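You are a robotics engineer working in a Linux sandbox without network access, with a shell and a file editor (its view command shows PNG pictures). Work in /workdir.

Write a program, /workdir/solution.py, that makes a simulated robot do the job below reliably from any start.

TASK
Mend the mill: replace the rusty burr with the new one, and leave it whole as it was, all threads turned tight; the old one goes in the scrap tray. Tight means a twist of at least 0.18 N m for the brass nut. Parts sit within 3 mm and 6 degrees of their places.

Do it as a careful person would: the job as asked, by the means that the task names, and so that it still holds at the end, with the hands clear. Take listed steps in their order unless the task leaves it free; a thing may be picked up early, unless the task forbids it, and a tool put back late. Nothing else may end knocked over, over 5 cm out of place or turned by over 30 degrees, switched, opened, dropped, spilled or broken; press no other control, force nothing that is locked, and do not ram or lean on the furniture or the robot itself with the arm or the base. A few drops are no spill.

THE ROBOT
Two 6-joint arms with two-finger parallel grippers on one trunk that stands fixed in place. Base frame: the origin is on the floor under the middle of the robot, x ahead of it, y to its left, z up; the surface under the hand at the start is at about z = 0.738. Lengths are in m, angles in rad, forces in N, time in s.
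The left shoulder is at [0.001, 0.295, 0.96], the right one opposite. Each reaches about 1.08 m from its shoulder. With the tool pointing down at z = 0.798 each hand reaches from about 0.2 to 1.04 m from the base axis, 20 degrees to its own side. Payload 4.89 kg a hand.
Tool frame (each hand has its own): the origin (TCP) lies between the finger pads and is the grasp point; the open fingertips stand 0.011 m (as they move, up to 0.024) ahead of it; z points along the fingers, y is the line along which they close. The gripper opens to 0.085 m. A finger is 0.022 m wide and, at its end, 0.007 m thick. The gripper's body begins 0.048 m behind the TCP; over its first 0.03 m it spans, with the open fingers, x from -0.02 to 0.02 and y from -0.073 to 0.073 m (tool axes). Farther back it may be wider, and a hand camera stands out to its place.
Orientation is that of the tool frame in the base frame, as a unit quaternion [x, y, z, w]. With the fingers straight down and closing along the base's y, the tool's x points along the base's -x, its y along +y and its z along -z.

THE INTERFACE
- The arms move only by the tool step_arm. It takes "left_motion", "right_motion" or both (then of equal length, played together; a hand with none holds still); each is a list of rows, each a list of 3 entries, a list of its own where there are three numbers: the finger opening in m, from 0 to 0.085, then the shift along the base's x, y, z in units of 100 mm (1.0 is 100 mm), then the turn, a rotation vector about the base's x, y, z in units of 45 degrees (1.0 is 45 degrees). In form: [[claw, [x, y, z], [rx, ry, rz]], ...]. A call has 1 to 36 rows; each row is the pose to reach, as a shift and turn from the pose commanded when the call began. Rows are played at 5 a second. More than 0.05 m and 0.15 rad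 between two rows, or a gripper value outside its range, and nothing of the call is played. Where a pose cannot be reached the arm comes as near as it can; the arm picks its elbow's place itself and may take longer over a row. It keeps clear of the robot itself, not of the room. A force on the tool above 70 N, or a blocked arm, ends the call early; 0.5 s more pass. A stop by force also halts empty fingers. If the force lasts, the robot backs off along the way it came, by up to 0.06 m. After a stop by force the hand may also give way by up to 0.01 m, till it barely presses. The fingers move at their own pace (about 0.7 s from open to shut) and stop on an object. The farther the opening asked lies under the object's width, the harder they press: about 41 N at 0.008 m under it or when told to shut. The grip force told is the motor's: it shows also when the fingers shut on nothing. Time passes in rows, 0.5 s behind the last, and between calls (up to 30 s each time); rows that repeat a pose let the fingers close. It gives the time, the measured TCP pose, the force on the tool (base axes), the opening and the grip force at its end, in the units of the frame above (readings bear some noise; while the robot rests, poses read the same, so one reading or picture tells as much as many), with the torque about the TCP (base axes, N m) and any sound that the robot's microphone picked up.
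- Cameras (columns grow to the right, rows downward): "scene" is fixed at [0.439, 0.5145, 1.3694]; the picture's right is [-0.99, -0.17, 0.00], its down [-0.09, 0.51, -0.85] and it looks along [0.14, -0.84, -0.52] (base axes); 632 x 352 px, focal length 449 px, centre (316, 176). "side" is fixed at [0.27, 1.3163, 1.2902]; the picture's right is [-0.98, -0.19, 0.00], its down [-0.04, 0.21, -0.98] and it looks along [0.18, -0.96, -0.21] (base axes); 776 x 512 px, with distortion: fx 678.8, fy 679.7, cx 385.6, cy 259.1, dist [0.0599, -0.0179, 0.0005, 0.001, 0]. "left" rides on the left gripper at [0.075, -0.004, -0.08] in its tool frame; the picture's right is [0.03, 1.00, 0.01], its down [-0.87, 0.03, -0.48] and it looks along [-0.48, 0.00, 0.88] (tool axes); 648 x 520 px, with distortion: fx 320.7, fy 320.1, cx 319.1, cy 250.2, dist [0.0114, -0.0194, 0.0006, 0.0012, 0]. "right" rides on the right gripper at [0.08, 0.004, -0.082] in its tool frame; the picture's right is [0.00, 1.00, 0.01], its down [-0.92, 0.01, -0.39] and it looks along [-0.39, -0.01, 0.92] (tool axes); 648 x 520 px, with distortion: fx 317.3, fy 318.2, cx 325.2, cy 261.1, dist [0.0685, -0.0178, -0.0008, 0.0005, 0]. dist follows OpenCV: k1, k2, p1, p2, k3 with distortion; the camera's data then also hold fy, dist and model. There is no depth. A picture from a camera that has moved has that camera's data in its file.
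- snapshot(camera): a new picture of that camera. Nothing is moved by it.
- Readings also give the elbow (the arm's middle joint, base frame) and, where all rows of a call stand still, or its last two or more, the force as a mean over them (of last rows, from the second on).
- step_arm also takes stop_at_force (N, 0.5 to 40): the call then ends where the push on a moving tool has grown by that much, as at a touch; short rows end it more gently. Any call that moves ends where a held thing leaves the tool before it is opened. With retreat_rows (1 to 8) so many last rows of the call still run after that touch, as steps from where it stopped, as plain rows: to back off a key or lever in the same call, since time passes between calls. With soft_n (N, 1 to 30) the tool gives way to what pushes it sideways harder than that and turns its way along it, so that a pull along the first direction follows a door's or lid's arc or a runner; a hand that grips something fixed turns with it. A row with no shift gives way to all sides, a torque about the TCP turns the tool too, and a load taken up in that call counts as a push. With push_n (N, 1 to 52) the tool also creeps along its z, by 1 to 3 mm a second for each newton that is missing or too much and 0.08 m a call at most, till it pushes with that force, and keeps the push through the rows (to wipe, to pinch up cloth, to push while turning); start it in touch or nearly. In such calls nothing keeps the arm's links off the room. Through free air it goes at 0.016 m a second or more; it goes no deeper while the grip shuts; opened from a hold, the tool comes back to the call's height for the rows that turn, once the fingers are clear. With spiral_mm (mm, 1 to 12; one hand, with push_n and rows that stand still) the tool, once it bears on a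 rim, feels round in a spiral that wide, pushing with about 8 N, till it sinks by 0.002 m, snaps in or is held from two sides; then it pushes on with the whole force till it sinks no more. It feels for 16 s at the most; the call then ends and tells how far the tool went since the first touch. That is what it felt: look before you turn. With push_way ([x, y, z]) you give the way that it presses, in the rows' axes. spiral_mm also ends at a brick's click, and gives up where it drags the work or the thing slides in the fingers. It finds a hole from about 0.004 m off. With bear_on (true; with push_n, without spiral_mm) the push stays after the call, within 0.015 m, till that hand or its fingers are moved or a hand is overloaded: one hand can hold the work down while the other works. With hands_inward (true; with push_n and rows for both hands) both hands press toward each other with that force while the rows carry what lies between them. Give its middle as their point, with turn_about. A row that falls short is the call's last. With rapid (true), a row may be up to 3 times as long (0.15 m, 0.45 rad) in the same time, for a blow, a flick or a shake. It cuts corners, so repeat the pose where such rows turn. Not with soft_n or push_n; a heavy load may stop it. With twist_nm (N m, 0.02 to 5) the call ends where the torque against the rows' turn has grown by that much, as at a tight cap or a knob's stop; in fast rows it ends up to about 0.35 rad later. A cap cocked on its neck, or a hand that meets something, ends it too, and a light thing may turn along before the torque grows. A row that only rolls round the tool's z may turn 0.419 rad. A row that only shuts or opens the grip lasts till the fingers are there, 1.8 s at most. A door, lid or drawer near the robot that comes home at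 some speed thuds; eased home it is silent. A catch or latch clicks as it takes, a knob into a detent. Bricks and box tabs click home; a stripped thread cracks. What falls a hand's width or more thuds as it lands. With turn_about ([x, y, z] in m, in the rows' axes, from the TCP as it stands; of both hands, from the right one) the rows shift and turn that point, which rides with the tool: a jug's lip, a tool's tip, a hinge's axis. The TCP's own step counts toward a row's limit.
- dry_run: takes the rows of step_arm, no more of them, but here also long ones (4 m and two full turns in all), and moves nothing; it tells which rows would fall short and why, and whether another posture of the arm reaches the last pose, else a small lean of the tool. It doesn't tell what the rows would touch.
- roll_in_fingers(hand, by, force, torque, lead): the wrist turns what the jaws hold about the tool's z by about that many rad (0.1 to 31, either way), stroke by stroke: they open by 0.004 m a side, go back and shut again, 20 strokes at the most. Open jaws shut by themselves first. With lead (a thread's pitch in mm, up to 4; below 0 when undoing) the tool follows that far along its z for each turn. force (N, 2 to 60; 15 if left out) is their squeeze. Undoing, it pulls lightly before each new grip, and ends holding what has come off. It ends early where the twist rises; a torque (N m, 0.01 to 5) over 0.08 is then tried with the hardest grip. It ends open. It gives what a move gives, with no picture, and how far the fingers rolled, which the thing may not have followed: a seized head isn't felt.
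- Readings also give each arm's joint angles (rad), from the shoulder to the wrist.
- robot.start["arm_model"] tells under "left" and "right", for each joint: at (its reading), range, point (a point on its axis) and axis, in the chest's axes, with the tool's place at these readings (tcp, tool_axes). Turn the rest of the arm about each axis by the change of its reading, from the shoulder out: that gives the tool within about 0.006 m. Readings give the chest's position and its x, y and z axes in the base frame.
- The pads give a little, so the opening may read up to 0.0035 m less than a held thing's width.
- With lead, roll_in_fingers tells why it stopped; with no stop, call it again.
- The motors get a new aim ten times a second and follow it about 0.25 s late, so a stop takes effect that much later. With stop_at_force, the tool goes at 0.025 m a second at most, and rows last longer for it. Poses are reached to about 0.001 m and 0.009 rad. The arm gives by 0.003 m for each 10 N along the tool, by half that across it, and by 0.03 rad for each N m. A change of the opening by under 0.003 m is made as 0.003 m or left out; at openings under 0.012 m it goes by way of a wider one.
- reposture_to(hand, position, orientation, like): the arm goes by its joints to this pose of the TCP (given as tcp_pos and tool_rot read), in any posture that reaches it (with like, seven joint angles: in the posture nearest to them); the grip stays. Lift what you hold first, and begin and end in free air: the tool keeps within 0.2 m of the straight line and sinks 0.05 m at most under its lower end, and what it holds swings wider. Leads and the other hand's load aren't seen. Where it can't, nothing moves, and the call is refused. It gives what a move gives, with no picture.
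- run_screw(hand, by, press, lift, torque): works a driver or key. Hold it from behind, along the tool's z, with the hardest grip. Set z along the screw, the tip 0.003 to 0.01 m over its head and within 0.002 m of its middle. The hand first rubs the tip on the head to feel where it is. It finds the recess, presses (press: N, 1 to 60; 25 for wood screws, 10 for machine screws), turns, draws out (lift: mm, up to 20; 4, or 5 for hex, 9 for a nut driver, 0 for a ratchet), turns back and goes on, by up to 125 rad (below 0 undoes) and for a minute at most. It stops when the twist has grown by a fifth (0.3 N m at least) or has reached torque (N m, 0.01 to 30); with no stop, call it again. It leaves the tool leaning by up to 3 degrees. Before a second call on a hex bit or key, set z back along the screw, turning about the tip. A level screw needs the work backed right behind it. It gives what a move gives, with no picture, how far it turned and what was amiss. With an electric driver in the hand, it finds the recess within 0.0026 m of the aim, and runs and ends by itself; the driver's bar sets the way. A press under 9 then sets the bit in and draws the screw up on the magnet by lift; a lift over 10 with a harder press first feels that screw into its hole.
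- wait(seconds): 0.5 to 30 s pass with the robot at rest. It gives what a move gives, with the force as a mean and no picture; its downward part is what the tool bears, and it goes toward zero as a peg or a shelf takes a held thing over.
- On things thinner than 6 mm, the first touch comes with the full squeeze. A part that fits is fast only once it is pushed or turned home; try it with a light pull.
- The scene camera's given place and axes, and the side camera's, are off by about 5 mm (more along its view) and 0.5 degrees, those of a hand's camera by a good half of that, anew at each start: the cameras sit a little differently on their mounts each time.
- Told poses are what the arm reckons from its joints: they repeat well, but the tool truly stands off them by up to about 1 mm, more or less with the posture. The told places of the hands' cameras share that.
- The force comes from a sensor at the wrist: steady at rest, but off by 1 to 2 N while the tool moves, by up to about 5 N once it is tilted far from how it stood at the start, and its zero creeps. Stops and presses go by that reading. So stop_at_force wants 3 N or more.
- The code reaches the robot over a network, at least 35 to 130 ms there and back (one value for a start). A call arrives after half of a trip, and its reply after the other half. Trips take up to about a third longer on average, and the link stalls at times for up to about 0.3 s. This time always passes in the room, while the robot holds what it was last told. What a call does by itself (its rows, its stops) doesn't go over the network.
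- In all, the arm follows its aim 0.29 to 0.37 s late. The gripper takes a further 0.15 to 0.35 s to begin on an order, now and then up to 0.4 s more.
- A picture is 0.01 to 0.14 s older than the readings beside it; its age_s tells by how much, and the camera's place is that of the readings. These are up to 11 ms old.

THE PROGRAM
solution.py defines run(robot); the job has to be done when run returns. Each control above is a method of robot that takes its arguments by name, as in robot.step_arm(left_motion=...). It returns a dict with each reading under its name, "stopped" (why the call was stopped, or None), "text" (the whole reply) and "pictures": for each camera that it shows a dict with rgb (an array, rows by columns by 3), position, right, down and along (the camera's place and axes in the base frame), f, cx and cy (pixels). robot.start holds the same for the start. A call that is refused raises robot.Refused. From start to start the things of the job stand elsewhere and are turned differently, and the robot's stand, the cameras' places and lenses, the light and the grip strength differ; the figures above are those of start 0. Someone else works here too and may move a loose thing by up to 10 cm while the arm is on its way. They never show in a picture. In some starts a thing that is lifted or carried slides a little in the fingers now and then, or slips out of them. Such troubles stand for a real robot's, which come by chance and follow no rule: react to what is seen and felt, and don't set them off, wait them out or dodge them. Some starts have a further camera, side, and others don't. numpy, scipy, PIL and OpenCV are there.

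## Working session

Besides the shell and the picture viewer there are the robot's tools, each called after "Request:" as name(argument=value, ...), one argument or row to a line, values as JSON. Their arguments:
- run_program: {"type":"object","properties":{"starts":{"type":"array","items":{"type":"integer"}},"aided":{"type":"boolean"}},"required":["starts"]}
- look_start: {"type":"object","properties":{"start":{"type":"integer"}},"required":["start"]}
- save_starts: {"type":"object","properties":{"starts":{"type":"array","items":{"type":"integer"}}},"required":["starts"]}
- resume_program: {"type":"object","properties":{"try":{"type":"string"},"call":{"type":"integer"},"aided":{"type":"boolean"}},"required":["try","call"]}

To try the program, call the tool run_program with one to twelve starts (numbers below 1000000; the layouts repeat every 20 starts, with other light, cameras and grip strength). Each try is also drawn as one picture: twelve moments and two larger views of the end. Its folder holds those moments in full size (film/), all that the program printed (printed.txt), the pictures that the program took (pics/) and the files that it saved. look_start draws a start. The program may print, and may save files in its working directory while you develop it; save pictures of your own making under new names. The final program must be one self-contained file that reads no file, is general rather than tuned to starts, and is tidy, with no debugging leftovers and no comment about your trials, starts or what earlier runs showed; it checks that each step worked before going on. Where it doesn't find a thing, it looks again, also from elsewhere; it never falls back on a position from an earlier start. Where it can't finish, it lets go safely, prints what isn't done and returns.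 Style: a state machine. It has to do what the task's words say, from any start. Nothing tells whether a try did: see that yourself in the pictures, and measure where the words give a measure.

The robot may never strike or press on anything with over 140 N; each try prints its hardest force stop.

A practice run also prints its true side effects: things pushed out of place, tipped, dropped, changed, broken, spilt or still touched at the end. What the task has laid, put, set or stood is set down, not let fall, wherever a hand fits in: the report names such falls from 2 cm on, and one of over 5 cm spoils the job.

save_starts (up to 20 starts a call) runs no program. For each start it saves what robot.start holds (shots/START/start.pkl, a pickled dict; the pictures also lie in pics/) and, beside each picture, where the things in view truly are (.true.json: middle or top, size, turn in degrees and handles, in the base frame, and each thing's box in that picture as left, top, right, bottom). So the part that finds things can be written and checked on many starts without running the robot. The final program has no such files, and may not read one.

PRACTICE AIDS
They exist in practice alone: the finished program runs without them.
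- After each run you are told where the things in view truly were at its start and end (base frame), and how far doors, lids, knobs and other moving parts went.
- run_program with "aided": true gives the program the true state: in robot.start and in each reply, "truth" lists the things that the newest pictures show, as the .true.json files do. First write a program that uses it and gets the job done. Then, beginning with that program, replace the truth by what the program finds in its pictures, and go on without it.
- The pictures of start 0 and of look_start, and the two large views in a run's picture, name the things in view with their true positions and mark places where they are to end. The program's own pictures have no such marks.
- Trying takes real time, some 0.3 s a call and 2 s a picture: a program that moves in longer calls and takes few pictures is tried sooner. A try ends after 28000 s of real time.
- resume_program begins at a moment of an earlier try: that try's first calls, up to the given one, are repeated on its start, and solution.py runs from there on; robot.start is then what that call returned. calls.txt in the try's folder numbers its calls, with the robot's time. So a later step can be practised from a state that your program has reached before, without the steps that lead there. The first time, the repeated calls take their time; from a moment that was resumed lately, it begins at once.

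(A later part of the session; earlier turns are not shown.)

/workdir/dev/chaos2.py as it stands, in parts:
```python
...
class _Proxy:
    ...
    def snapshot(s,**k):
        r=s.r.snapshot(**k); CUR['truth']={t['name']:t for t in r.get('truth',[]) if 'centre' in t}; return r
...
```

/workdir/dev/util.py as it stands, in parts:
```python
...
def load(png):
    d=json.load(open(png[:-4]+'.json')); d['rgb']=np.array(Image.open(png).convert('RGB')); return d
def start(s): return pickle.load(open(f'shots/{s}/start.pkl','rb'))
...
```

Request:
run_program(
  starts=[188,189,190,191,192,193,194,195,196,197,198,199],
)

```text
start 188: the program ran to its end; ended at 596 s after 288 calls; force stops 0; side effects: none; picture: runs/048_start188/film.png
truly, at the start (base frame, m): new burr middle [0.703, -0.023, 0.764], turned 33.0 degrees; hopper middle [0.607, -0.224, 0.854], turned -105.0 degrees; iron crank middle [0.596, -0.266, 0.906], turned -105.0 degrees; brass nut middle [0.607, -0.224, 0.91], turned -15.0 degrees; rusty burr middle [0.607, -0.224, 0.839], turned -105.0 degrees; scrap tray top [0.573, -0.543, 0.749], turned -117.0 degrees; scrap tray middle [0.573, -0.543, 0.759], turned -117.0 degrees
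truly, at the end (base frame, m): new burr middle [0.607, -0.224, 0.839], turned 15.0 degrees; hopper middle [0.607, -0.224, 0.854], turned -105.0 degrees; iron crank middle [0.596, -0.266, 0.906], turned -105.0 degrees; brass nut middle [0.607, -0.224, 0.91], turned -103.0 degrees; rusty burr middle [0.575, -0.545, 0.768], turned -134.0 degrees; scrap tray top [0.573, -0.543, 0.749], turned -117.0 degrees; scrap tray middle [0.573, -0.543, 0.759], turned -117.0 degrees
The mill is mended and the rusty burr is in the scrap tray.

start 189: the program ran to its end; ended at 604 s after 287 calls; force stops 0; side effects: none; picture: runs/048_start189/film.png
truly, at the start (base frame, m): new burr middle [0.605, 0.075, 0.766], turned 91.0 degrees; hopper middle [0.656, -0.056, 0.86], turned -92.0 degrees; iron crank middle [0.655, -0.101, 0.913], turned -92.0 degrees; brass nut middle [0.656, -0.056, 0.918], turned 54.0 degrees; rusty burr middle [0.656, -0.056, 0.844], turned -92.0 degrees; scrap tray top [0.69, -0.385, 0.751], turned -92.0 degrees
truly, at the end (base frame, m): new burr middle [0.656, -0.055, 0.844], turned 28.0 degrees; hopper middle [0.657, -0.056, 0.86], turned -92.0 degrees; iron crank middle [0.654, -0.101, 0.914], turned -92.0 degrees; brass nut middle [0.656, -0.056, 0.917], turned 168.0 degrees; rusty burr middle [0.693, -0.386, 0.77], turned -114.0 degrees; scrap tray top [0.69, -0.385, 0.751], turned -92.0 degrees
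The mill is mended and the rusty burr is in the scrap tray.

start 190: the program ran to its end; ended at 827 s after 380 calls; force stops 0; side effects: none; picture: runs/048_start190/film.png
truly, at the start (base frame, m): new burr middle [0.549, 0.226, 0.767], turned 22.0 degrees; hopper middle [0.685, -0.04, 0.856], turned -95.0 degrees; iron crank middle [0.681, -0.083, 0.907], turned -95.0 degrees; brass nut middle [0.685, -0.04, 0.91], turned -95.0 degrees; rusty burr middle [0.685, -0.04, 0.841], turned -95.0 degrees; scrap tray top [0.708, -0.362, 0.754], turned -112.0 degrees; scrap tray middle [0.708, -0.362, 0.764], turned -112.0 degrees
truly, at the end (base frame, m): new burr middle [0.685, -0.04, 0.841], turned 26.0 degrees; hopper middle [0.685, -0.04, 0.856], turned -95.0 degrees; iron crank middle [0.681, -0.083, 0.907], turned -95.0 degrees; brass nut middle [0.685, -0.04, 0.91], turned 155.0 degrees; rusty burr middle [0.711, -0.363, 0.772], turned -127.0 degrees; scrap tray top [0.708, -0.362, 0.754], turned -112.0 degrees
pick, new burr: it is no longer where it was
fit, brass nut: it slipped out of the fingers
The mill is mended and the rusty burr is in the scrap tray.

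start 191: the program ran to its end; ended at 606 s after 290 calls; force stops 0; side effects: none; picture: runs/048_start191/film.png
truly, at the start (base frame, m): new burr middle [0.789, -0.02, 0.758], turned -104.0 degrees; hopper middle [0.674, -0.097, 0.847], turned -104.0 degrees; iron crank middle [0.663, -0.139, 0.896], turned -104.0 degrees; brass nut middle [0.674, -0.097, 0.904], turned 175.0 degrees; rusty burr middle [0.674, -0.097, 0.832], turned -104.0 degrees; scrap tray top [0.635, -0.378, 0.744], turned -110.0 degrees; scrap tray middle [0.635, -0.378, 0.754], turned -110.0 degrees
truly, at the end (base frame, m): new burr middle [0.674, -0.096, 0.832], turned -105.0 degrees; hopper middle [0.674, -0.097, 0.847], turned -104.0 degrees; iron crank middle [0.663, -0.138, 0.898], turned -104.0 degrees; brass nut middle [0.674, -0.097, 0.902], turned 162.0 degrees; rusty burr middle [0.638, -0.378, 0.762], turned -121.0 degrees; scrap tray top [0.635, -0.378, 0.744], turned -110.0 degrees; scrap tray middle [0.635, -0.378, 0.754], turned -110.0 degrees
The mill is mended and the rusty burr is in the scrap tray.

start 192: the program ran to its end; ended at 702 s after 316 calls; force stops 0; side effects: none; picture: runs/048_start192/film.png
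truly, at the start (base frame, m): new burr middle [0.618, 0.198, 0.762], turned 9.0 degrees; hopper middle [0.538, -0.007, 0.851], turned -95.0 degrees; iron crank middle [0.534, -0.051, 0.901], turned -95.0 degrees; brass nut middle [0.538, -0.007, 0.909], turned 154.0 degrees; rusty burr middle [0.538, -0.007, 0.836], turned -95.0 degrees; scrap tray top [0.539, -0.31, 0.747], turned -102.0 degrees; coffee bean bag middle [0.925, 0.3, 0.845], turned -53.0 degrees; scrap tray middle [0.539, -0.31, 0.757], turned -102.0 degrees
truly, at the end (base frame, m): new burr middle [0.538, -0.007, 0.836], turned 25.0 degrees; hopper middle [0.538, -0.007, 0.851], turned -95.0 degrees; iron crank middle [0.534, -0.05, 0.903], turned -95.0 degrees; brass nut middle [0.538, -0.007, 0.907], turned 45.0 degrees; rusty burr middle [0.54, -0.311, 0.765], turned -123.0 degrees; scrap tray top [0.539, -0.31, 0.747], turned -102.0 degrees; scrap tray middle [0.539, -0.31, 0.757], turned -102.0 degrees
The mill is mended and the rusty burr is in the scrap tray.

start 193: the program ran to its end; ended at 638 s after 318 calls; force stops 0; side effects: none; picture: runs/048_start193/film.png
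truly, at the start (base frame, m): new burr middle [0.533, 0.006, 0.754], turned -105.0 degrees; hopper middle [0.559, -0.108, 0.844], turned -94.0 degrees; iron crank middle [0.555, -0.152, 0.894], turned -94.0 degrees; brass nut middle [0.559, -0.108, 0.902], turned -142.0 degrees; rusty burr middle [0.559, -0.108, 0.829], turned -94.0 degrees; scrap tray top [0.569, -0.392, 0.74], turned -78.0 degrees
truly, at the end (base frame, m): new burr middle [0.559, -0.108, 0.829], turned 27.0 degrees; hopper middle [0.559, -0.108, 0.844], turned -94.0 degrees; iron crank middle [0.555, -0.151, 0.896], turned -95.0 degrees; brass nut middle [0.559, -0.108, 0.9], turned -166.0 degrees; rusty burr middle [0.571, -0.393, 0.758], turned -132.0 degrees; scrap tray top [0.569, -0.392, 0.74], turned -78.0 degrees; scrap tray middle [0.569, -0.392, 0.75], turned -78.0 degrees
The mill is mended and the rusty burr is in the scrap tray.

start 194: the program ran to its end; ended at 802 s after 372 calls; force stops 0; side effects: none; picture: runs/048_start194/film.png
truly, at the start (base frame, m): new burr middle [0.607, 0.269, 0.754], turned 178.0 degrees; hopper middle [0.62, 0.104, 0.842], turned -81.0 degrees; iron crank middle [0.627, 0.062, 0.894], turned -81.0 degrees; brass nut middle [0.62, 0.104, 0.897], turned -81.0 degrees; rusty burr middle [0.62, 0.104, 0.827], turned -81.0 degrees; scrap tray top [0.714, -0.196, 0.74], turned -99.0 degrees
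truly, at the end (base frame, m): new burr middle [0.62, 0.104, 0.827], turned 160.0 degrees; hopper middle [0.62, 0.104, 0.842], turned -81.0 degrees; iron crank middle [0.627, 0.062, 0.894], turned -81.0 degrees; brass nut middle [0.62, 0.104, 0.897], turned 140.0 degrees; rusty burr middle [0.716, -0.196, 0.757], turned -113.0 degrees; scrap tray top [0.714, -0.196, 0.74], turned -99.0 degrees
pick, hopper: it is no longer where it was
The mill is mended and the rusty burr is in the scrap tray.

start 195: the program ran to its end; ended at 675 s after 329 calls; force stops 0; side effects: none; picture: runs/048_start195/film.png
truly, at the start (base frame, m): new burr middle [0.725, 0.32, 0.753], turned 158.0 degrees; hopper middle [0.638, 0.057, 0.84], turned -88.0 degrees; iron crank middle [0.639, 0.014, 0.889], turned -88.0 degrees; brass nut middle [0.638, 0.057, 0.897], turned -22.0 degrees; rusty burr middle [0.638, 0.057, 0.825], turned -88.0 degrees; scrap tray top [0.697, -0.222, 0.739], turned -87.0 degrees; scrap tray middle [0.697, -0.222, 0.749], turned -87.0 degrees
truly, at the end (base frame, m): new burr middle [0.638, 0.057, 0.825], turned 151.0 degrees; hopper middle [0.638, 0.057, 0.84], turned -88.0 degrees; iron crank middle [0.639, 0.015, 0.891], turned -88.0 degrees; brass nut middle [0.638, 0.057, 0.894], turned 66.0 degrees; rusty burr middle [0.699, -0.221, 0.757], turned -115.0 degrees; scrap tray top [0.697, -0.222, 0.739], turned -87.0 degrees
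The mill is mended and the rusty burr is in the scrap tray.

start 196: the program ran to its end; ended at 664 s after 328 calls; force stops 0; side effects: none; picture: runs/048_start196/film.png
truly, at the start (base frame, m): new burr middle [0.501, -0.05, 0.76], turned 7.0 degrees; hopper middle [0.569, -0.207, 0.848], turned -103.0 degrees; iron crank middle [0.559, -0.248, 0.898], turned -103.0 degrees; brass nut middle [0.569, -0.207, 0.902], turned -103.0 degrees; rusty burr middle [0.569, -0.207, 0.833], turned -103.0 degrees; scrap tray top [0.532, -0.507, 0.747], turned -100.0 degrees; scrap tray middle [0.532, -0.507, 0.758], turned -100.0 degrees
truly, at the end (base frame, m): new burr middle [0.569, -0.207, 0.833], turned 16.0 degrees; hopper middle [0.569, -0.207, 0.848], turned -103.0 degrees; iron crank middle [0.559, -0.248, 0.898], turned -104.0 degrees; brass nut middle [0.569, -0.207, 0.902], turned 146.0 degrees; rusty burr middle [0.535, -0.508, 0.765], turned -133.0 degrees; scrap tray top [0.532, -0.507, 0.747], turned -100.0 degrees; scrap tray middle [0.532, -0.507, 0.758], turned -100.0 degrees
The mill is mended and the rusty burr is in the scrap tray.

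start 197: the program ran to its end; ended at 642 s after 305 calls; force stops 0; side effects: none; picture: runs/048_start197/film.png
truly, at the start (base frame, m): new burr middle [0.577, 0.003, 0.748], turned -136.0 degrees; hopper middle [0.546, -0.114, 0.839], turned -101.0 degrees; iron crank middle [0.538, -0.157, 0.892], turned -101.0 degrees; brass nut middle [0.546, -0.114, 0.895], turned -101.0 degrees; rusty burr middle [0.546, -0.114, 0.824], turned -101.0 degrees; scrap tray top [0.562, -0.403, 0.734], turned -121.0 degrees; scrap tray middle [0.562, -0.403, 0.744], turned -121.0 degrees
truly, at the end (base frame, m): new burr middle [0.547, -0.114, 0.824], turned -40.0 degrees; hopper middle [0.547, -0.114, 0.839], turned -101.0 degrees; iron crank middle [0.538, -0.157, 0.892], turned -101.0 degrees; brass nut middle [0.546, -0.114, 0.895], turned 6.0 degrees; rusty burr middle [0.564, -0.404, 0.752], turned -134.0 degrees; scrap tray top [0.562, -0.403, 0.734], turned -121.0 degrees; scrap tray middle [0.562, -0.403, 0.744], turned -121.0 degrees
The mill is mended and the rusty burr is in the scrap tray.

start 198: the program ran to its end; ended at 654 s after 316 calls; force stops 0; side effects: none; picture: runs/048_start198/film.png
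truly, at the start (base frame, m): new burr middle [0.626, 0.076, 0.752], turned -96.0 degrees; hopper middle [0.532, -0.09, 0.84], turned -89.0 degrees; iron crank middle [0.533, -0.133, 0.889], turned -89.0 degrees; brass nut middle [0.532, -0.09, 0.895], turned -22.0 degrees; rusty burr middle [0.532, -0.09, 0.825], turned -89.0 degrees; scrap tray top [0.576, -0.365, 0.738], turned -108.0 degrees; scrap tray middle [0.576, -0.365, 0.748], turned -108.0 degrees
truly, at the end (base frame, m): new burr middle [0.532, -0.09, 0.825], turned -147.0 degrees; hopper middle [0.532, -0.09, 0.84], turned -89.0 degrees; iron crank middle [0.532, -0.132, 0.891], turned -90.0 degrees; brass nut middle [0.532, -0.09, 0.894], turned -74.0 degrees; rusty burr middle [0.579, -0.365, 0.756], turned -114.0 degrees; scrap tray top [0.576, -0.365, 0.738], turned -108.0 degrees; scrap tray middle [0.576, -0.365, 0.748], turned -108.0 degrees
The mill is mended and the rusty burr is in the scrap tray.

start 199: the program ran to its end; ended at 679 s after 309 calls; force stops 0; side effects: none; picture: runs/048_start199/film.png
truly, at the start (base frame, m): new burr middle [0.605, 0.199, 0.762], turned -152.0 degrees; hopper middle [0.657, 0.052, 0.851], turned -79.0 degrees; iron crank middle [0.665, 0.009, 0.903], turned -79.0 degrees; brass nut middle [0.657, 0.052, 0.907], turned -79.0 degrees; rusty burr middle [0.657, 0.052, 0.836], turned -79.0 degrees; scrap tray top [0.747, -0.233, 0.747], turned -87.0 degrees
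truly, at the end (base frame, m): new burr middle [0.657, 0.052, 0.836], turned -138.0 degrees; hopper middle [0.657, 0.052, 0.851], turned -79.0 degrees; iron crank middle [0.665, 0.009, 0.903], turned -79.0 degrees; brass nut middle [0.657, 0.052, 0.907], turned 107.0 degrees; rusty burr middle [0.749, -0.234, 0.766], turned -101.0 degrees; scrap tray top [0.748, -0.233, 0.747], turned -87.0 degrees
pick, brass nut: it is no longer where it was
The mill is mended and the rusty burr is in the scrap tray.
```

```bash
cd /workdir && ls runs/048_start190; tail -22 runs/048_start190/calls.txt | cut -c1-260; cat dev/rep.py | head -40
```

```text
calls.txt
film
film.png
pics
printed.txt
solution.py
359 786.7 s step_arm
360 788.5 s step_arm
361 790.9 s step_arm
362 792.9 s step_arm
363 794.9 s step_arm
364 795.9 s step_arm
365 798.9 s step_arm
366 800.4 s step_arm
367 802.0 s step_arm
368 804.0 s step_arm
369 805.0 s step_arm
370 806.0 s step_arm
371 807.0 s step_arm
372 808.0 s step_arm
373 809.0 s step_arm
374 810.0 s step_arm
375 811.8 s step_arm
376 813.0 s step_arm
377 818.6 s step_arm
378 818.7 s snapshot
379 822.5 s step_arm
380 826.7 s step_arm
import sys,glob,re
mins={}
for d in sorted(glob.glob('runs/%s_*'%sys.argv[1])):
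    out=[]; st=tw=mill=''
    for l in open(d+'/notes.txt'):
        if l[0]!=' ': st=' '.join(l.split()[1:-2])
        if re.search(r'STOP|SPIRAL|HEARD|GIVE|TURN_UP|PICK_OUT|MOVE_OUT|CATCH|examine|CHAOS|hold False|(recognise|shaft) None|tray None',l): out.append('   ['+st+'] '+l.strip()[:int(sys.argv[2]) if sys.argv[2:] else 110])
        m=re.match(r' +(recognise|on_shaft|examine|hold) (?!None).*(\[[-0-9., ]*\])$',l)
        if m: v=eval(m[2]); mins.setdefault((st,m[1]),[]).append(max(v) if m[1]=="examine" else v[-1])
        m=re.match(r' +hold \w+ \[(.*?)\] -> \[(.*?)\]',l)
        if m and max(abs(float(a)-float(b)) for a,b in zip(m[1].split(),m[2].split()))>1.3: out.append('   ['+st+'] '+l.strip()[:110])
        if 'twist' in l: tw+=' '+l.split()[1]
        if ' mill ' in l: mill=''
    print(d[5:],mill,tw); print('\n'.join(out[:14]),end='\n' if out else '')
print({k[0]+'/'+k[1][:3]:min(v) for k,v in mins.items()})
```

View /workdir/runs/048_start190/film.png

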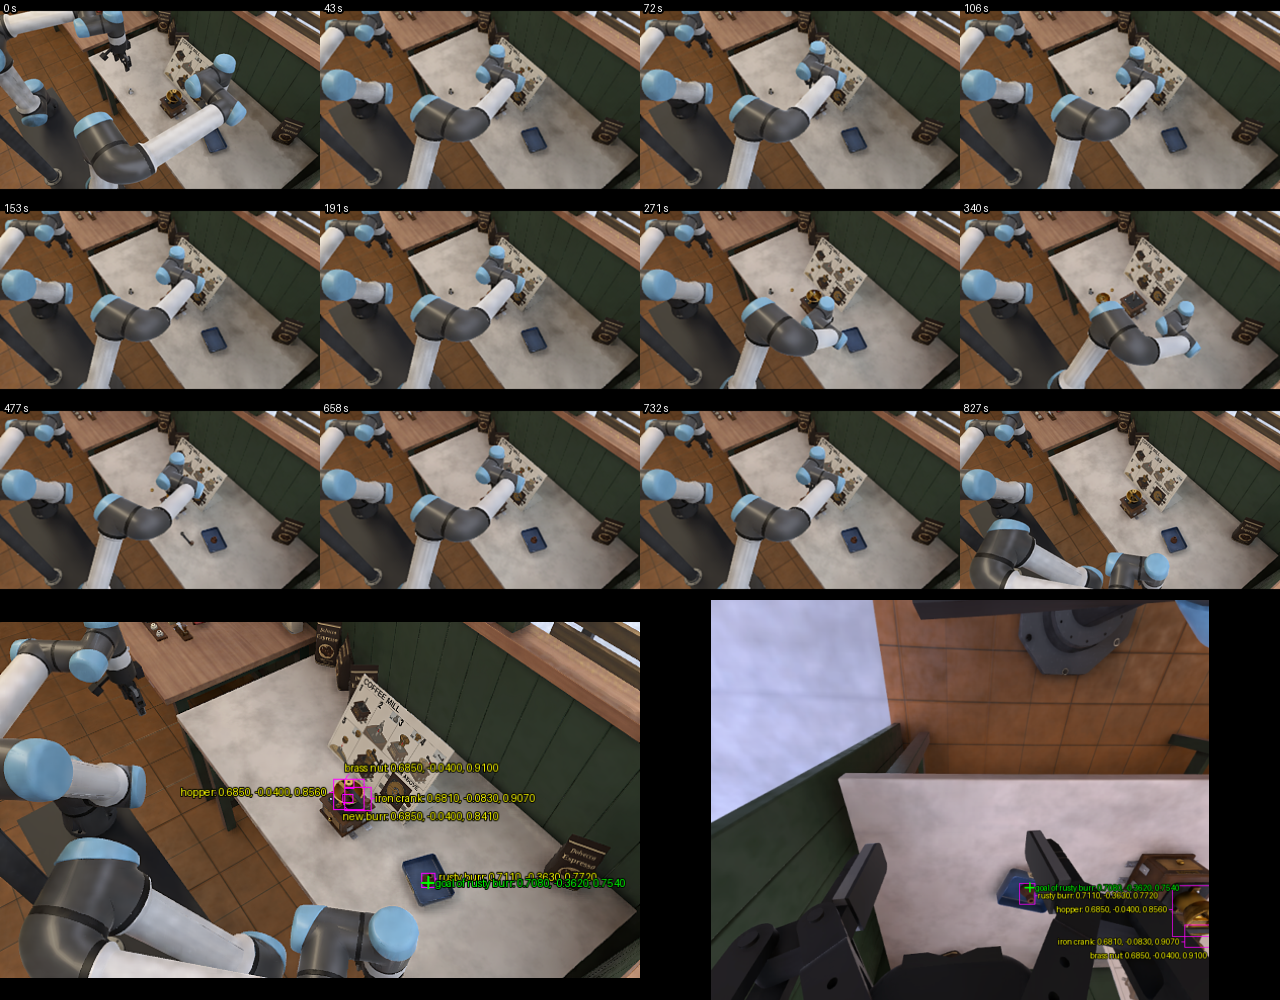

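```bash
cd /workdir && python3 - <<'E'
import glob, numpy as np
from PIL import Image, ImageDraw
tiles=[]
for d in sorted(glob.glob('runs/048_*')):
    rows=[l.split() for l in open(d+'/calls.txt') if l[0].isdigit()]
    t=np.array([float(r[1]) for r in rows]); dt=np.round(np.diff(t),1)
    print(d[-3:], dt[-24:].tolist())
    p=sorted(glob.glob(d+'/pics/*right.png'))[-1]
    im=Image.open(p).convert('RGB').resize((324,260)); ImageDraw.Draw(im).text((4,4),d[-3:]+' '+p.split('/')[-1],fill=(255,0,0)); tiles.append(np.array(im))
Image.fromarray(np.vstack([np.hstack(tiles[i:i+4]) for i in (0,4,8)])).save('dev/end048.png')
E
cmp solution.py runs/048_start199/solution.py && echo same
```

```text
188 [6.0, 4.5, 1.5, 2.3, 2.0, 2.1, 0.9, 1.4, 1.4, 0.9, 2.1, 0.9, 0.9, 0.9, 1.0, 0.9, 0.9, 1.0, 1.7, 1.1, 5.3, 0.1, 3.9, 3.3]
189 [2.2, 0.9, 5.7, 4.5, 1.7, 2.4, 1.9, 2.1, 0.9, 5.9, 1.3, 2.3, 2.1, 0.9, 1.0, 0.9, 0.9, 0.9, 1.7, 1.3, 5.5, 0.1, 3.6, 4.1]
190 [1.0, 5.8, 4.6, 1.8, 2.4, 2.0, 2.0, 1.0, 3.0, 1.5, 1.6, 2.0, 1.0, 1.0, 1.0, 1.0, 1.0, 1.0, 1.8, 1.2, 5.6, 0.1, 3.8, 4.2]
191 [4.6, 1.7, 2.4, 2.0, 2.1, 1.0, 2.6, 2.2, 1.4, 2.2, 0.9, 1.0, 1.0, 0.9, 1.0, 1.0, 1.0, 1.7, 1.2, 5.4, 1.0, 0.0, 3.9, 4.1]
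192 [5.8, 4.5, 1.8, 2.4, 1.9, 2.2, 1.0, 6.2, 1.3, 2.5, 2.2, 0.9, 1.0, 1.0, 0.9, 1.0, 1.0, 2.2, 1.1, 5.4, 1.2, 0.1, 3.7, 4.0]
193 [0.9, 0.9, 0.9, 1.0, 0.9, 0.9, 0.9, 0.9, 0.9, 0.9, 0.9, 0.9, 0.9, 1.0, 0.9, 0.9, 0.9, 0.9, 1.7, 1.2, 4.3, 0.0, 3.8, 3.5]
194 [0.9, 6.0, 4.5, 1.8, 2.3, 2.0, 2.2, 0.9, 2.8, 1.4, 1.3, 2.2, 1.0, 0.9, 1.1, 0.9, 1.0, 1.8, 1.1, 5.4, 0.9, 0.2, 3.8, 4.7]
195 [0.9, 5.7, 4.5, 1.6, 2.3, 1.9, 2.1, 0.9, 1.5, 1.3, 0.9, 2.1, 0.9, 0.9, 0.9, 0.9, 0.8, 1.9, 1.1, 5.5, 0.9, 0.1, 3.8, 4.5]
196 [0.9, 6.5, 4.8, 2.5, 2.3, 1.8, 1.8, 0.9, 2.0, 1.6, 1.1, 2.0, 0.9, 0.8, 0.9, 0.8, 0.9, 0.8, 1.7, 1.0, 5.3, 0.0, 3.7, 3.0]
197 [4.6, 1.6, 2.3, 1.9, 2.2, 0.9, 5.8, 1.3, 1.3, 2.4, 0.9, 2.2, 0.9, 0.9, 1.0, 0.9, 1.0, 1.7, 1.2, 5.5, 1.0, 0.0, 3.7, 3.6]
198 [0.9, 0.9, 1.0, 0.9, 0.9, 0.9, 0.9, 1.0, 0.9, 0.9, 0.9, 0.9, 1.0, 0.9, 0.9, 0.9, 0.9, 1.0, 1.7, 1.1, 4.4, 0.1, 3.6, 3.5]
199 [5.7, 4.6, 1.8, 2.4, 2.0, 2.4, 0.9, 5.8, 1.8, 1.4, 2.4, 1.2, 2.2, 1.0, 1.0, 1.0, 1.0, 1.0, 1.8, 1.2, 5.4, 0.1, 3.7, 4.6]
same
```

View /workdir/dev/end048.png

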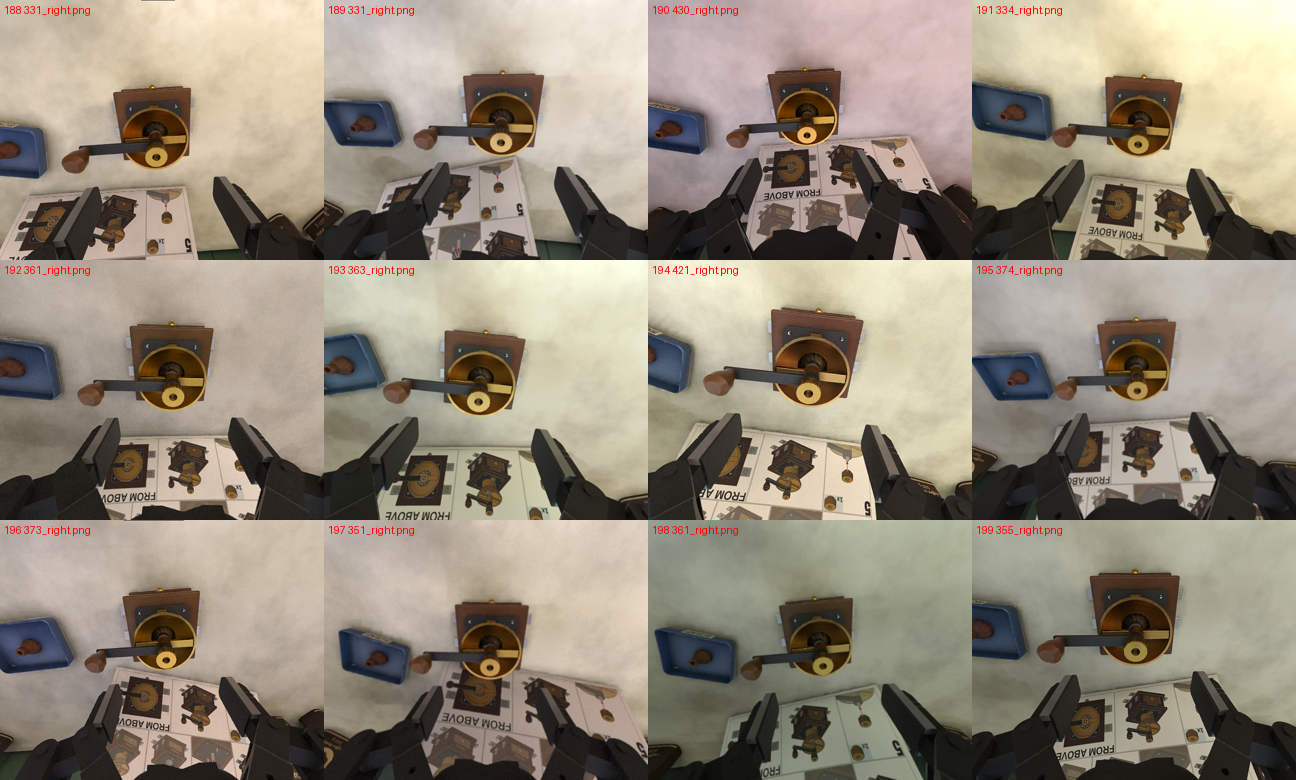

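```bash
cd /workdir && cp solution.py dev/final_048.py && for s in 193 198; do tail -36 runs/048_start$s/calls.txt | awk '{printf "%s:%s ", $1, $2}'; echo; done
cat > solution.py <<'E'
import numpy as np
def run(robot):
    def nut(r):
        s = robot.snapshot(camera="right")
        t = s.get("truth")
        def walk(o):
            if isinstance(o, dict):
                if 'nut' in str(o.get('name', '')): yield o
                else:
                    for k, v in o.items():
                        if 'nut' in str(k): yield v
                        else: yield from walk(v)
            elif isinstance(o, list):
                for v in o: yield from walk(v)
        for o in walk(t):
            return {k: v for k, v in o.items() if 'turn' in k or 'middle' in k}
    def step(claw, turn):
        return robot.step_arm(right_motion=[[claw, [0, 0, 0], [0, 0, turn * 4 / np.pi]]] * (1 if turn else 4))
    w = robot.start["right_gripper_width"]
    print("open", w, robot.start["right_wrist_torque"], nut(None))
    print("idle", [robot.wait(seconds=0.5)["right_wrist_torque"][2] for _ in range(8)])
    r = step(0.0125, 0)
    print("gripped", r["right_gripper_width"], r["right_finger_force"], r["right_wrist_torque"], nut(r))
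    for way, n in ((-0.05, 3), (0.05, 5)):
        for _ in range(n):
            print(way, [step(0.0125, way)["right_wrist_torque"][2] for _ in range(4)], nut(None))
    step(w, 0)
E
```

```text
283:588.8 284:590.5 285:592.8 286:594.8 287:596.6 288:597.5 289:601.0 290:602.3 291:603.8 292:605.7 293:606.6 294:607.5 295:608.4 296:609.3 297:610.2 298:611.2 299:612.1 300:613.0 301:613.9 302:614.8 303:615.7 304:616.6 305:617.5 306:618.4 307:619.3 308:620.3 309:621.2 310:622.1 311:623.0 312:623.9 313:625.6 314:626.8 315:631.1 316:631.1 317:634.9 318:638.4 
281:601.8 282:604.4 283:606.7 284:608.6 285:610.5 286:611.5 287:615.6 288:616.9 289:618.6 290:620.8 291:621.7 292:622.6 293:623.5 294:624.4 295:625.4 296:626.3 297:627.2 298:628.1 299:629.0 300:630.0 301:630.9 302:631.8 303:632.7 304:633.6 305:634.6 306:635.5 307:636.4 308:637.3 309:638.2 310:639.2 311:640.9 312:642.0 313:646.4 314:646.5 315:650.1 316:653.6 
```

Request:
resume_program(
  try="048_start193",
  call=313,
  aided=true,
)

```text
start 193: the program ran to its end; ended at 668 s after 52 calls; force stops 0; side effects: the hand isn't clear of mill nut; picture: runs/049_start193/film.png
truly, at the start (base frame, m): new burr middle [0.533, 0.006, 0.754], turned -105.0 degrees; hopper middle [0.559, -0.108, 0.844], turned -94.0 degrees; iron crank middle [0.555, -0.152, 0.894], turned -94.0 degrees; brass nut middle [0.559, -0.108, 0.902], turned -142.0 degrees; rusty burr middle [0.559, -0.108, 0.829], turned -94.0 degrees; scrap tray top [0.569, -0.392, 0.74], turned -78.0 degrees
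truly, at the end (base frame, m): new burr middle [0.559, -0.108, 0.829], turned 27.0 degrees; hopper middle [0.559, -0.108, 0.844], turned -94.0 degrees; iron crank middle [0.555, -0.151, 0.896], turned -94.0 degrees; brass nut middle [0.559, -0.108, 0.9], turned -129.0 degrees; rusty burr middle [0.571, -0.393, 0.758], turned -132.0 degrees; scrap tray top [0.569, -0.392, 0.74], turned -78.0 degrees; leaflet middle [0.87, -0.106, 0.868], turned -87.0 degrees; scrap tray middle [0.569, -0.392, 0.75], turned -78.0 degrees
open 0.0343 [0.09, 0.0, -0.03] {}
idle [-0.03, -0.03, -0.03, -0.03, -0.03, -0.03, -0.03, -0.02]
gripped 0.0243 35.4 [0.15, -0.32, 0.03] {}
-0.05 [0.36, 0.33, 0.28, 0.23] {}
-0.05 [0.2, 0.16, 0.21, 0.27] {}
-0.05 [0.33, 0.32, 0.3, 0.24] {}
0.05 [-0.32, -0.29, -0.26, -0.25] {}
0.05 [-0.28, -0.35, -0.42, -0.33] {}
0.05 [-0.27, -0.23, -0.14, -0.1] {}
0.05 [-0.03, -0.03, -0.04, -0.05] {}
0.05 [-0.04, -0.03, 0.01, -0.02] {}
```

Request:
resume_program(
  try="048_start198",
  call=311,
  aided=true,
)

```text
start 198: the program ran to its end; ended at 685 s after 52 calls; force stops 0; side effects: the hand isn't clear of mill nut; picture: runs/050_start198/film.png
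truly, at the start (base frame, m): new burr middle [0.626, 0.076, 0.752], turned -96.0 degrees; hopper middle [0.532, -0.09, 0.84], turned -89.0 degrees; iron crank middle [0.533, -0.133, 0.889], turned -89.0 degrees; brass nut middle [0.532, -0.09, 0.895], turned -22.0 degrees; rusty burr middle [0.532, -0.09, 0.825], turned -89.0 degrees; scrap tray top [0.576, -0.365, 0.738], turned -108.0 degrees; scrap tray middle [0.576, -0.365, 0.748], turned -108.0 degrees
truly, at the end (base frame, m): new burr middle [0.532, -0.09, 0.825], turned -147.0 degrees; hopper middle [0.532, -0.09, 0.84], turned -89.0 degrees; iron crank middle [0.533, -0.132, 0.891], turned -90.0 degrees; brass nut middle [0.532, -0.09, 0.894], turned -35.0 degrees; rusty burr middle [0.579, -0.365, 0.756], turned -114.0 degrees; scrap tray top [0.576, -0.365, 0.738], turned -108.0 degrees; leaflet middle [0.844, -0.137, 0.874], turned -79.0 degrees; scrap tray middle [0.576, -0.365, 0.748], turned -108.0 degrees
open 0.034 [-0.01, -0.05, 0.01] {}
idle [0.01, 0.01, 0.01, 0.0, 0.01, 0.0, 0.0, 0.01]
gripped 0.0239 49.2 [-0.01, 0.03, 0.01] {}
-0.05 [0.39, 0.37, 0.27, 0.26] {}
-0.05 [0.18, 0.15, 0.22, 0.26] {}
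-0.05 [0.34, 0.31, 0.29, 0.27] {}
0.05 [-0.27, -0.26, -0.22, -0.21] {}
0.05 [-0.28, -0.34, -0.33, -0.32] {}
0.05 [-0.23, -0.13, -0.05, -0.03] {}
0.05 [-0.03, 0.01, 0.01, -0.01] {}
0.05 [-0.03, -0.01, 0.0, -0.03] {}
```

```bash
cd /workdir && cmp dev/final_048.py runs/048_start199/solution.py && echo "backup of final is intact"
f=$(ls shots/*/pics/*right*.true.json | head -1); python3 -c "
import json,sys
t=json.load(open('$f')); s=json.dumps(t); i=s.find('nut'); print(type(t), s[:120], '...', s[max(i-40,0):i+260])"
cat > solution.py <<'E'
import json, re
import numpy as np
def run(robot):
    def nut():
        s = json.dumps(robot.snapshot(camera="right").get("truth"), default=str)
        i = s.find("brass nut")
        return s[i:i + 110]
    def step(claw, turn):
        return robot.step_arm(right_motion=[[claw, [0, 0, 0], [0, 0, turn * 4 / np.pi]]] * (1 if turn else 4))
    w = robot.start["right_gripper_width"]
    print("idle", [robot.wait(seconds=0.5)["right_wrist_torque"][2] for _ in range(4)], nut())
    r = step(0.0125, 0)
    print("gripped", r["right_wrist_torque"][2], nut())
    for _ in range(14):
        a = step(0.0125, 0.05)["right_wrist_torque"][2]
        print(a, robot.wait(seconds=0.5)["right_wrist_torque"][2], nut())
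    step(w, 0)
E
```

```text
backup of final is intact
<class 'dict'> {"time_s": 0.0, "things": [{"name": "new burr", "centre": [0.679, -0.006, 0.756], "size": [0.038, 0.038, 0.036], "yaw":  ...  [505, 235, 603, 273]}, {"name": "brass nut", "centre": [0.587, -0.115, 0.9], "size": [0.025, 0.025, 0.017], "yaw": -105.0, "tilt": 0, "foot_top_z": [0.891, 0.908], "box": [588, 257, 624, 284]}, {"name": "rusty burr", "centre": [0.587, -0.115, 0.83], "size": [0.038, 0.038, 0.036], "yaw": -105.0, "ti
```

Request:
resume_program(
  try="048_start193",
  call=313,
  aided=true,
)

```text
start 193: the program ran to its end; ended at 662 s after 50 calls; force stops 0; side effects: the hand isn't clear of mill nut; picture: runs/051_start193/film.png
truly, at the start (base frame, m): new burr middle [0.533, 0.006, 0.754], turned -105.0 degrees; hopper middle [0.559, -0.108, 0.844], turned -94.0 degrees; iron crank middle [0.555, -0.152, 0.894], turned -94.0 degrees; brass nut middle [0.559, -0.108, 0.902], turned -142.0 degrees; rusty burr middle [0.559, -0.108, 0.829], turned -94.0 degrees; scrap tray top [0.569, -0.392, 0.74], turned -78.0 degrees
truly, at the end (base frame, m): new burr middle [0.559, -0.108, 0.829], turned 27.0 degrees; hopper middle [0.559, -0.108, 0.844], turned -94.0 degrees; iron crank middle [0.555, -0.151, 0.896], turned -94.0 degrees; brass nut middle [0.559, -0.108, 0.9], turned -151.0 degrees; rusty burr middle [0.571, -0.393, 0.758], turned -132.0 degrees; scrap tray top [0.569, -0.392, 0.74], turned -78.0 degrees; leaflet middle [0.87, -0.106, 0.868], turned -87.0 degrees; scrap tray middle [0.569, -0.392, 0.75], turned -78.0 degrees
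idle [-0.03, -0.03, -0.03, -0.03] brass nut", "centre": [0.559, -0.108, 0.9], "size": [0.025, 0.025, 0.017], "yaw": -166.0, "tilt": 0, "foot_top
gripped 0.05 brass nut", "centre": [0.559, -0.108, 0.9], "size": [0.025, 0.025, 0.017], "yaw": -166.0, "tilt": 0, "foot_top
-0.23 -0.1 brass nut", "centre": [0.559, -0.108, 0.9], "size": [0.025, 0.025, 0.017], "yaw": -166.0, "tilt": 0, "foot_top
-0.25 -0.02 brass nut", "centre": [0.559, -0.108, 0.9], "size": [0.025, 0.025, 0.017], "yaw": -165.0, "tilt": 0, "foot_top
-0.33 -0.12 brass nut", "centre": [0.559, -0.108, 0.9], "size": [0.025, 0.025, 0.017], "yaw": -165.0, "tilt": 0, "foot_top
-0.33 -0.12 brass nut", "centre": [0.559, -0.108, 0.9], "size": [0.025, 0.025, 0.017], "yaw": -164.0, "tilt": 0, "foot_top
-0.32 -0.06 brass nut", "centre": [0.559, -0.108, 0.9], "size": [0.025, 0.025, 0.017], "yaw": -164.0, "tilt": 0, "foot_top
-0.29 -0.11 brass nut", "centre": [0.559, -0.108, 0.9], "size": [0.025, 0.025, 0.017], "yaw": -163.0, "tilt": 0, "foot_top
-0.3 -0.09 brass nut", "centre": [0.559, -0.108, 0.9], "size": [0.025, 0.025, 0.017], "yaw": -163.0, "tilt": 0, "foot_top
-0.24 -0.01 brass nut", "centre": [0.559, -0.108, 0.9], "size": [0.025, 0.025, 0.017], "yaw": -163.0, "tilt": 0, "foot_top
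-0.24 0.0 brass nut", "centre": [0.559, -0.108, 0.9], "size": [0.025, 0.025, 0.017], "yaw": -162.0, "tilt": 0, "foot_top
-0.29 -0.16 brass nut", "centre": [0.559, -0.108, 0.9], "size": [0.025, 0.025, 0.017], "yaw": -162.0, "tilt": 0, "foot_top
-0.25 -0.14 brass nut", "centre": [0.559, -0.108, 0.9], "size": [0.025, 0.025, 0.017], "yaw": -160.0, "tilt": 0, "foot_top
-0.11 -0.13 brass nut", "centre": [0.559, -0.108, 0.9], "size": [0.025, 0.025, 0.017], "yaw": -157.0, "tilt": 0, "foot_top
-0.17 0.0 brass nut", "centre": [0.559, -0.108, 0.9], "size": [0.025, 0.025, 0.017], "yaw": -155.0, "tilt": 0, "foot_top
-0.09 -0.07 brass nut", "centre": [0.559, -0.108, 0.9], "size": [0.025, 0.025, 0.017], "yaw": -152.0, "tilt": 0, "foot_top
```

Request:
resume_program(
  try="048_start198",
  call=311,
  aided=true,
)

```text
start 198: the program ran to its end; ended at 681 s after 50 calls; force stops 0; side effects: the hand isn't clear of mill nut; picture: runs/052_start198/film.png
truly, at the start (base frame, m): new burr middle [0.626, 0.076, 0.752], turned -96.0 degrees; hopper middle [0.532, -0.09, 0.84], turned -89.0 degrees; iron crank middle [0.533, -0.133, 0.889], turned -89.0 degrees; brass nut middle [0.532, -0.09, 0.895], turned -22.0 degrees; rusty burr middle [0.532, -0.09, 0.825], turned -89.0 degrees; scrap tray top [0.576, -0.365, 0.738], turned -108.0 degrees; scrap tray middle [0.576, -0.365, 0.748], turned -108.0 degrees
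truly, at the end (base frame, m): new burr middle [0.532, -0.09, 0.825], turned -147.0 degrees; hopper middle [0.532, -0.09, 0.84], turned -89.0 degrees; iron crank middle [0.533, -0.132, 0.891], turned -89.0 degrees; brass nut middle [0.532, -0.09, 0.894], turned -42.0 degrees; rusty burr middle [0.579, -0.365, 0.756], turned -114.0 degrees; scrap tray top [0.576, -0.365, 0.738], turned -108.0 degrees; leaflet middle [0.844, -0.137, 0.874], turned -79.0 degrees; scrap tray middle [0.576, -0.365, 0.748], turned -108.0 degrees
idle [0.0, 0.01, 0.01, 0.0] brass nut", "centre": [0.532, -0.09, 0.894], "size": [0.024, 0.024, 0.017], "yaw": -74.0, "tilt": 0, "foot_top
gripped 0.08 brass nut", "centre": [0.532, -0.09, 0.894], "size": [0.024, 0.024, 0.017], "yaw": -74.0, "tilt": 0, "foot_top
-0.18 0.01 brass nut", "centre": [0.532, -0.09, 0.894], "size": [0.024, 0.024, 0.017], "yaw": -74.0, "tilt": 0, "foot_top
-0.21 -0.09 brass nut", "centre": [0.532, -0.09, 0.894], "size": [0.024, 0.024, 0.017], "yaw": -74.0, "tilt": 0, "foot_top
-0.32 -0.07 brass nut", "centre": [0.532, -0.09, 0.894], "size": [0.024, 0.024, 0.017], "yaw": -73.0, "tilt": 0, "foot_top
-0.33 -0.11 brass nut", "centre": [0.532, -0.09, 0.894], "size": [0.024, 0.024, 0.017], "yaw": -71.0, "tilt": 0, "foot_top
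-0.27 -0.12 brass nut", "centre": [0.532, -0.09, 0.894], "size": [0.024, 0.024, 0.017], "yaw": -69.0, "tilt": 0, "foot_top
-0.17 -0.11 brass nut", "centre": [0.532, -0.09, 0.894], "size": [0.024, 0.024, 0.017], "yaw": -66.0, "tilt": 0, "foot_top
-0.16 -0.08 brass nut", "centre": [0.532, -0.09, 0.894], "size": [0.024, 0.024, 0.017], "yaw": -63.0, "tilt": 0, "foot_top
-0.07 -0.03 brass nut", "centre": [0.532, -0.09, 0.894], "size": [0.024, 0.024, 0.017], "yaw": -60.0, "tilt": 0, "foot_top
-0.01 0.01 brass nut", "centre": [0.532, -0.09, 0.894], "size": [0.024, 0.024, 0.017], "yaw": -57.0, "tilt": 0, "foot_top
-0.01 -0.01 brass nut", "centre": [0.532, -0.09, 0.894], "size": [0.024, 0.024, 0.017], "yaw": -54.0, "tilt": 0, "foot_top
0.01 0.0 brass nut", "centre": [0.532, -0.09, 0.894], "size": [0.024, 0.024, 0.017], "yaw": -51.0, "tilt": 0, "foot_top
-0.02 -0.02 brass nut", "centre": [0.532, -0.09, 0.894], "size": [0.024, 0.024, 0.017], "yaw": -48.0, "tilt": 0, "foot_top
-0.03 -0.02 brass nut", "centre": [0.532, -0.09, 0.894], "size": [0.024, 0.024, 0.017], "yaw": -46.0, "tilt": 0, "foot_top
-0.01 -0.01 brass nut", "centre": [0.532, -0.09, 0.894], "size": [0.024, 0.024, 0.017], "yaw": -43.0, "tilt": 0, "foot_top
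```

```bash
cd /workdir && cp dev/final_048.py solution.py && for d in runs/048_*; do cmp solution.py $d/solution.py || echo DIFFERS $d; done; python3 -c "import runpy; print(runpy.run_path('solution.py')['run'])"; wc -l solution.py; head -3 solution.py; tail -3 solution.py
```

```text
<function run at 0x7fdf8d9b6de0>
1559 solution.py
"""Replace the rusty burr of a hand coffee mill.

A state machine (Job) unscrews the nut, parks nut, crank and hopper on the table, sets the rusty burr down

def run(robot):
    Job(robot).run()
```

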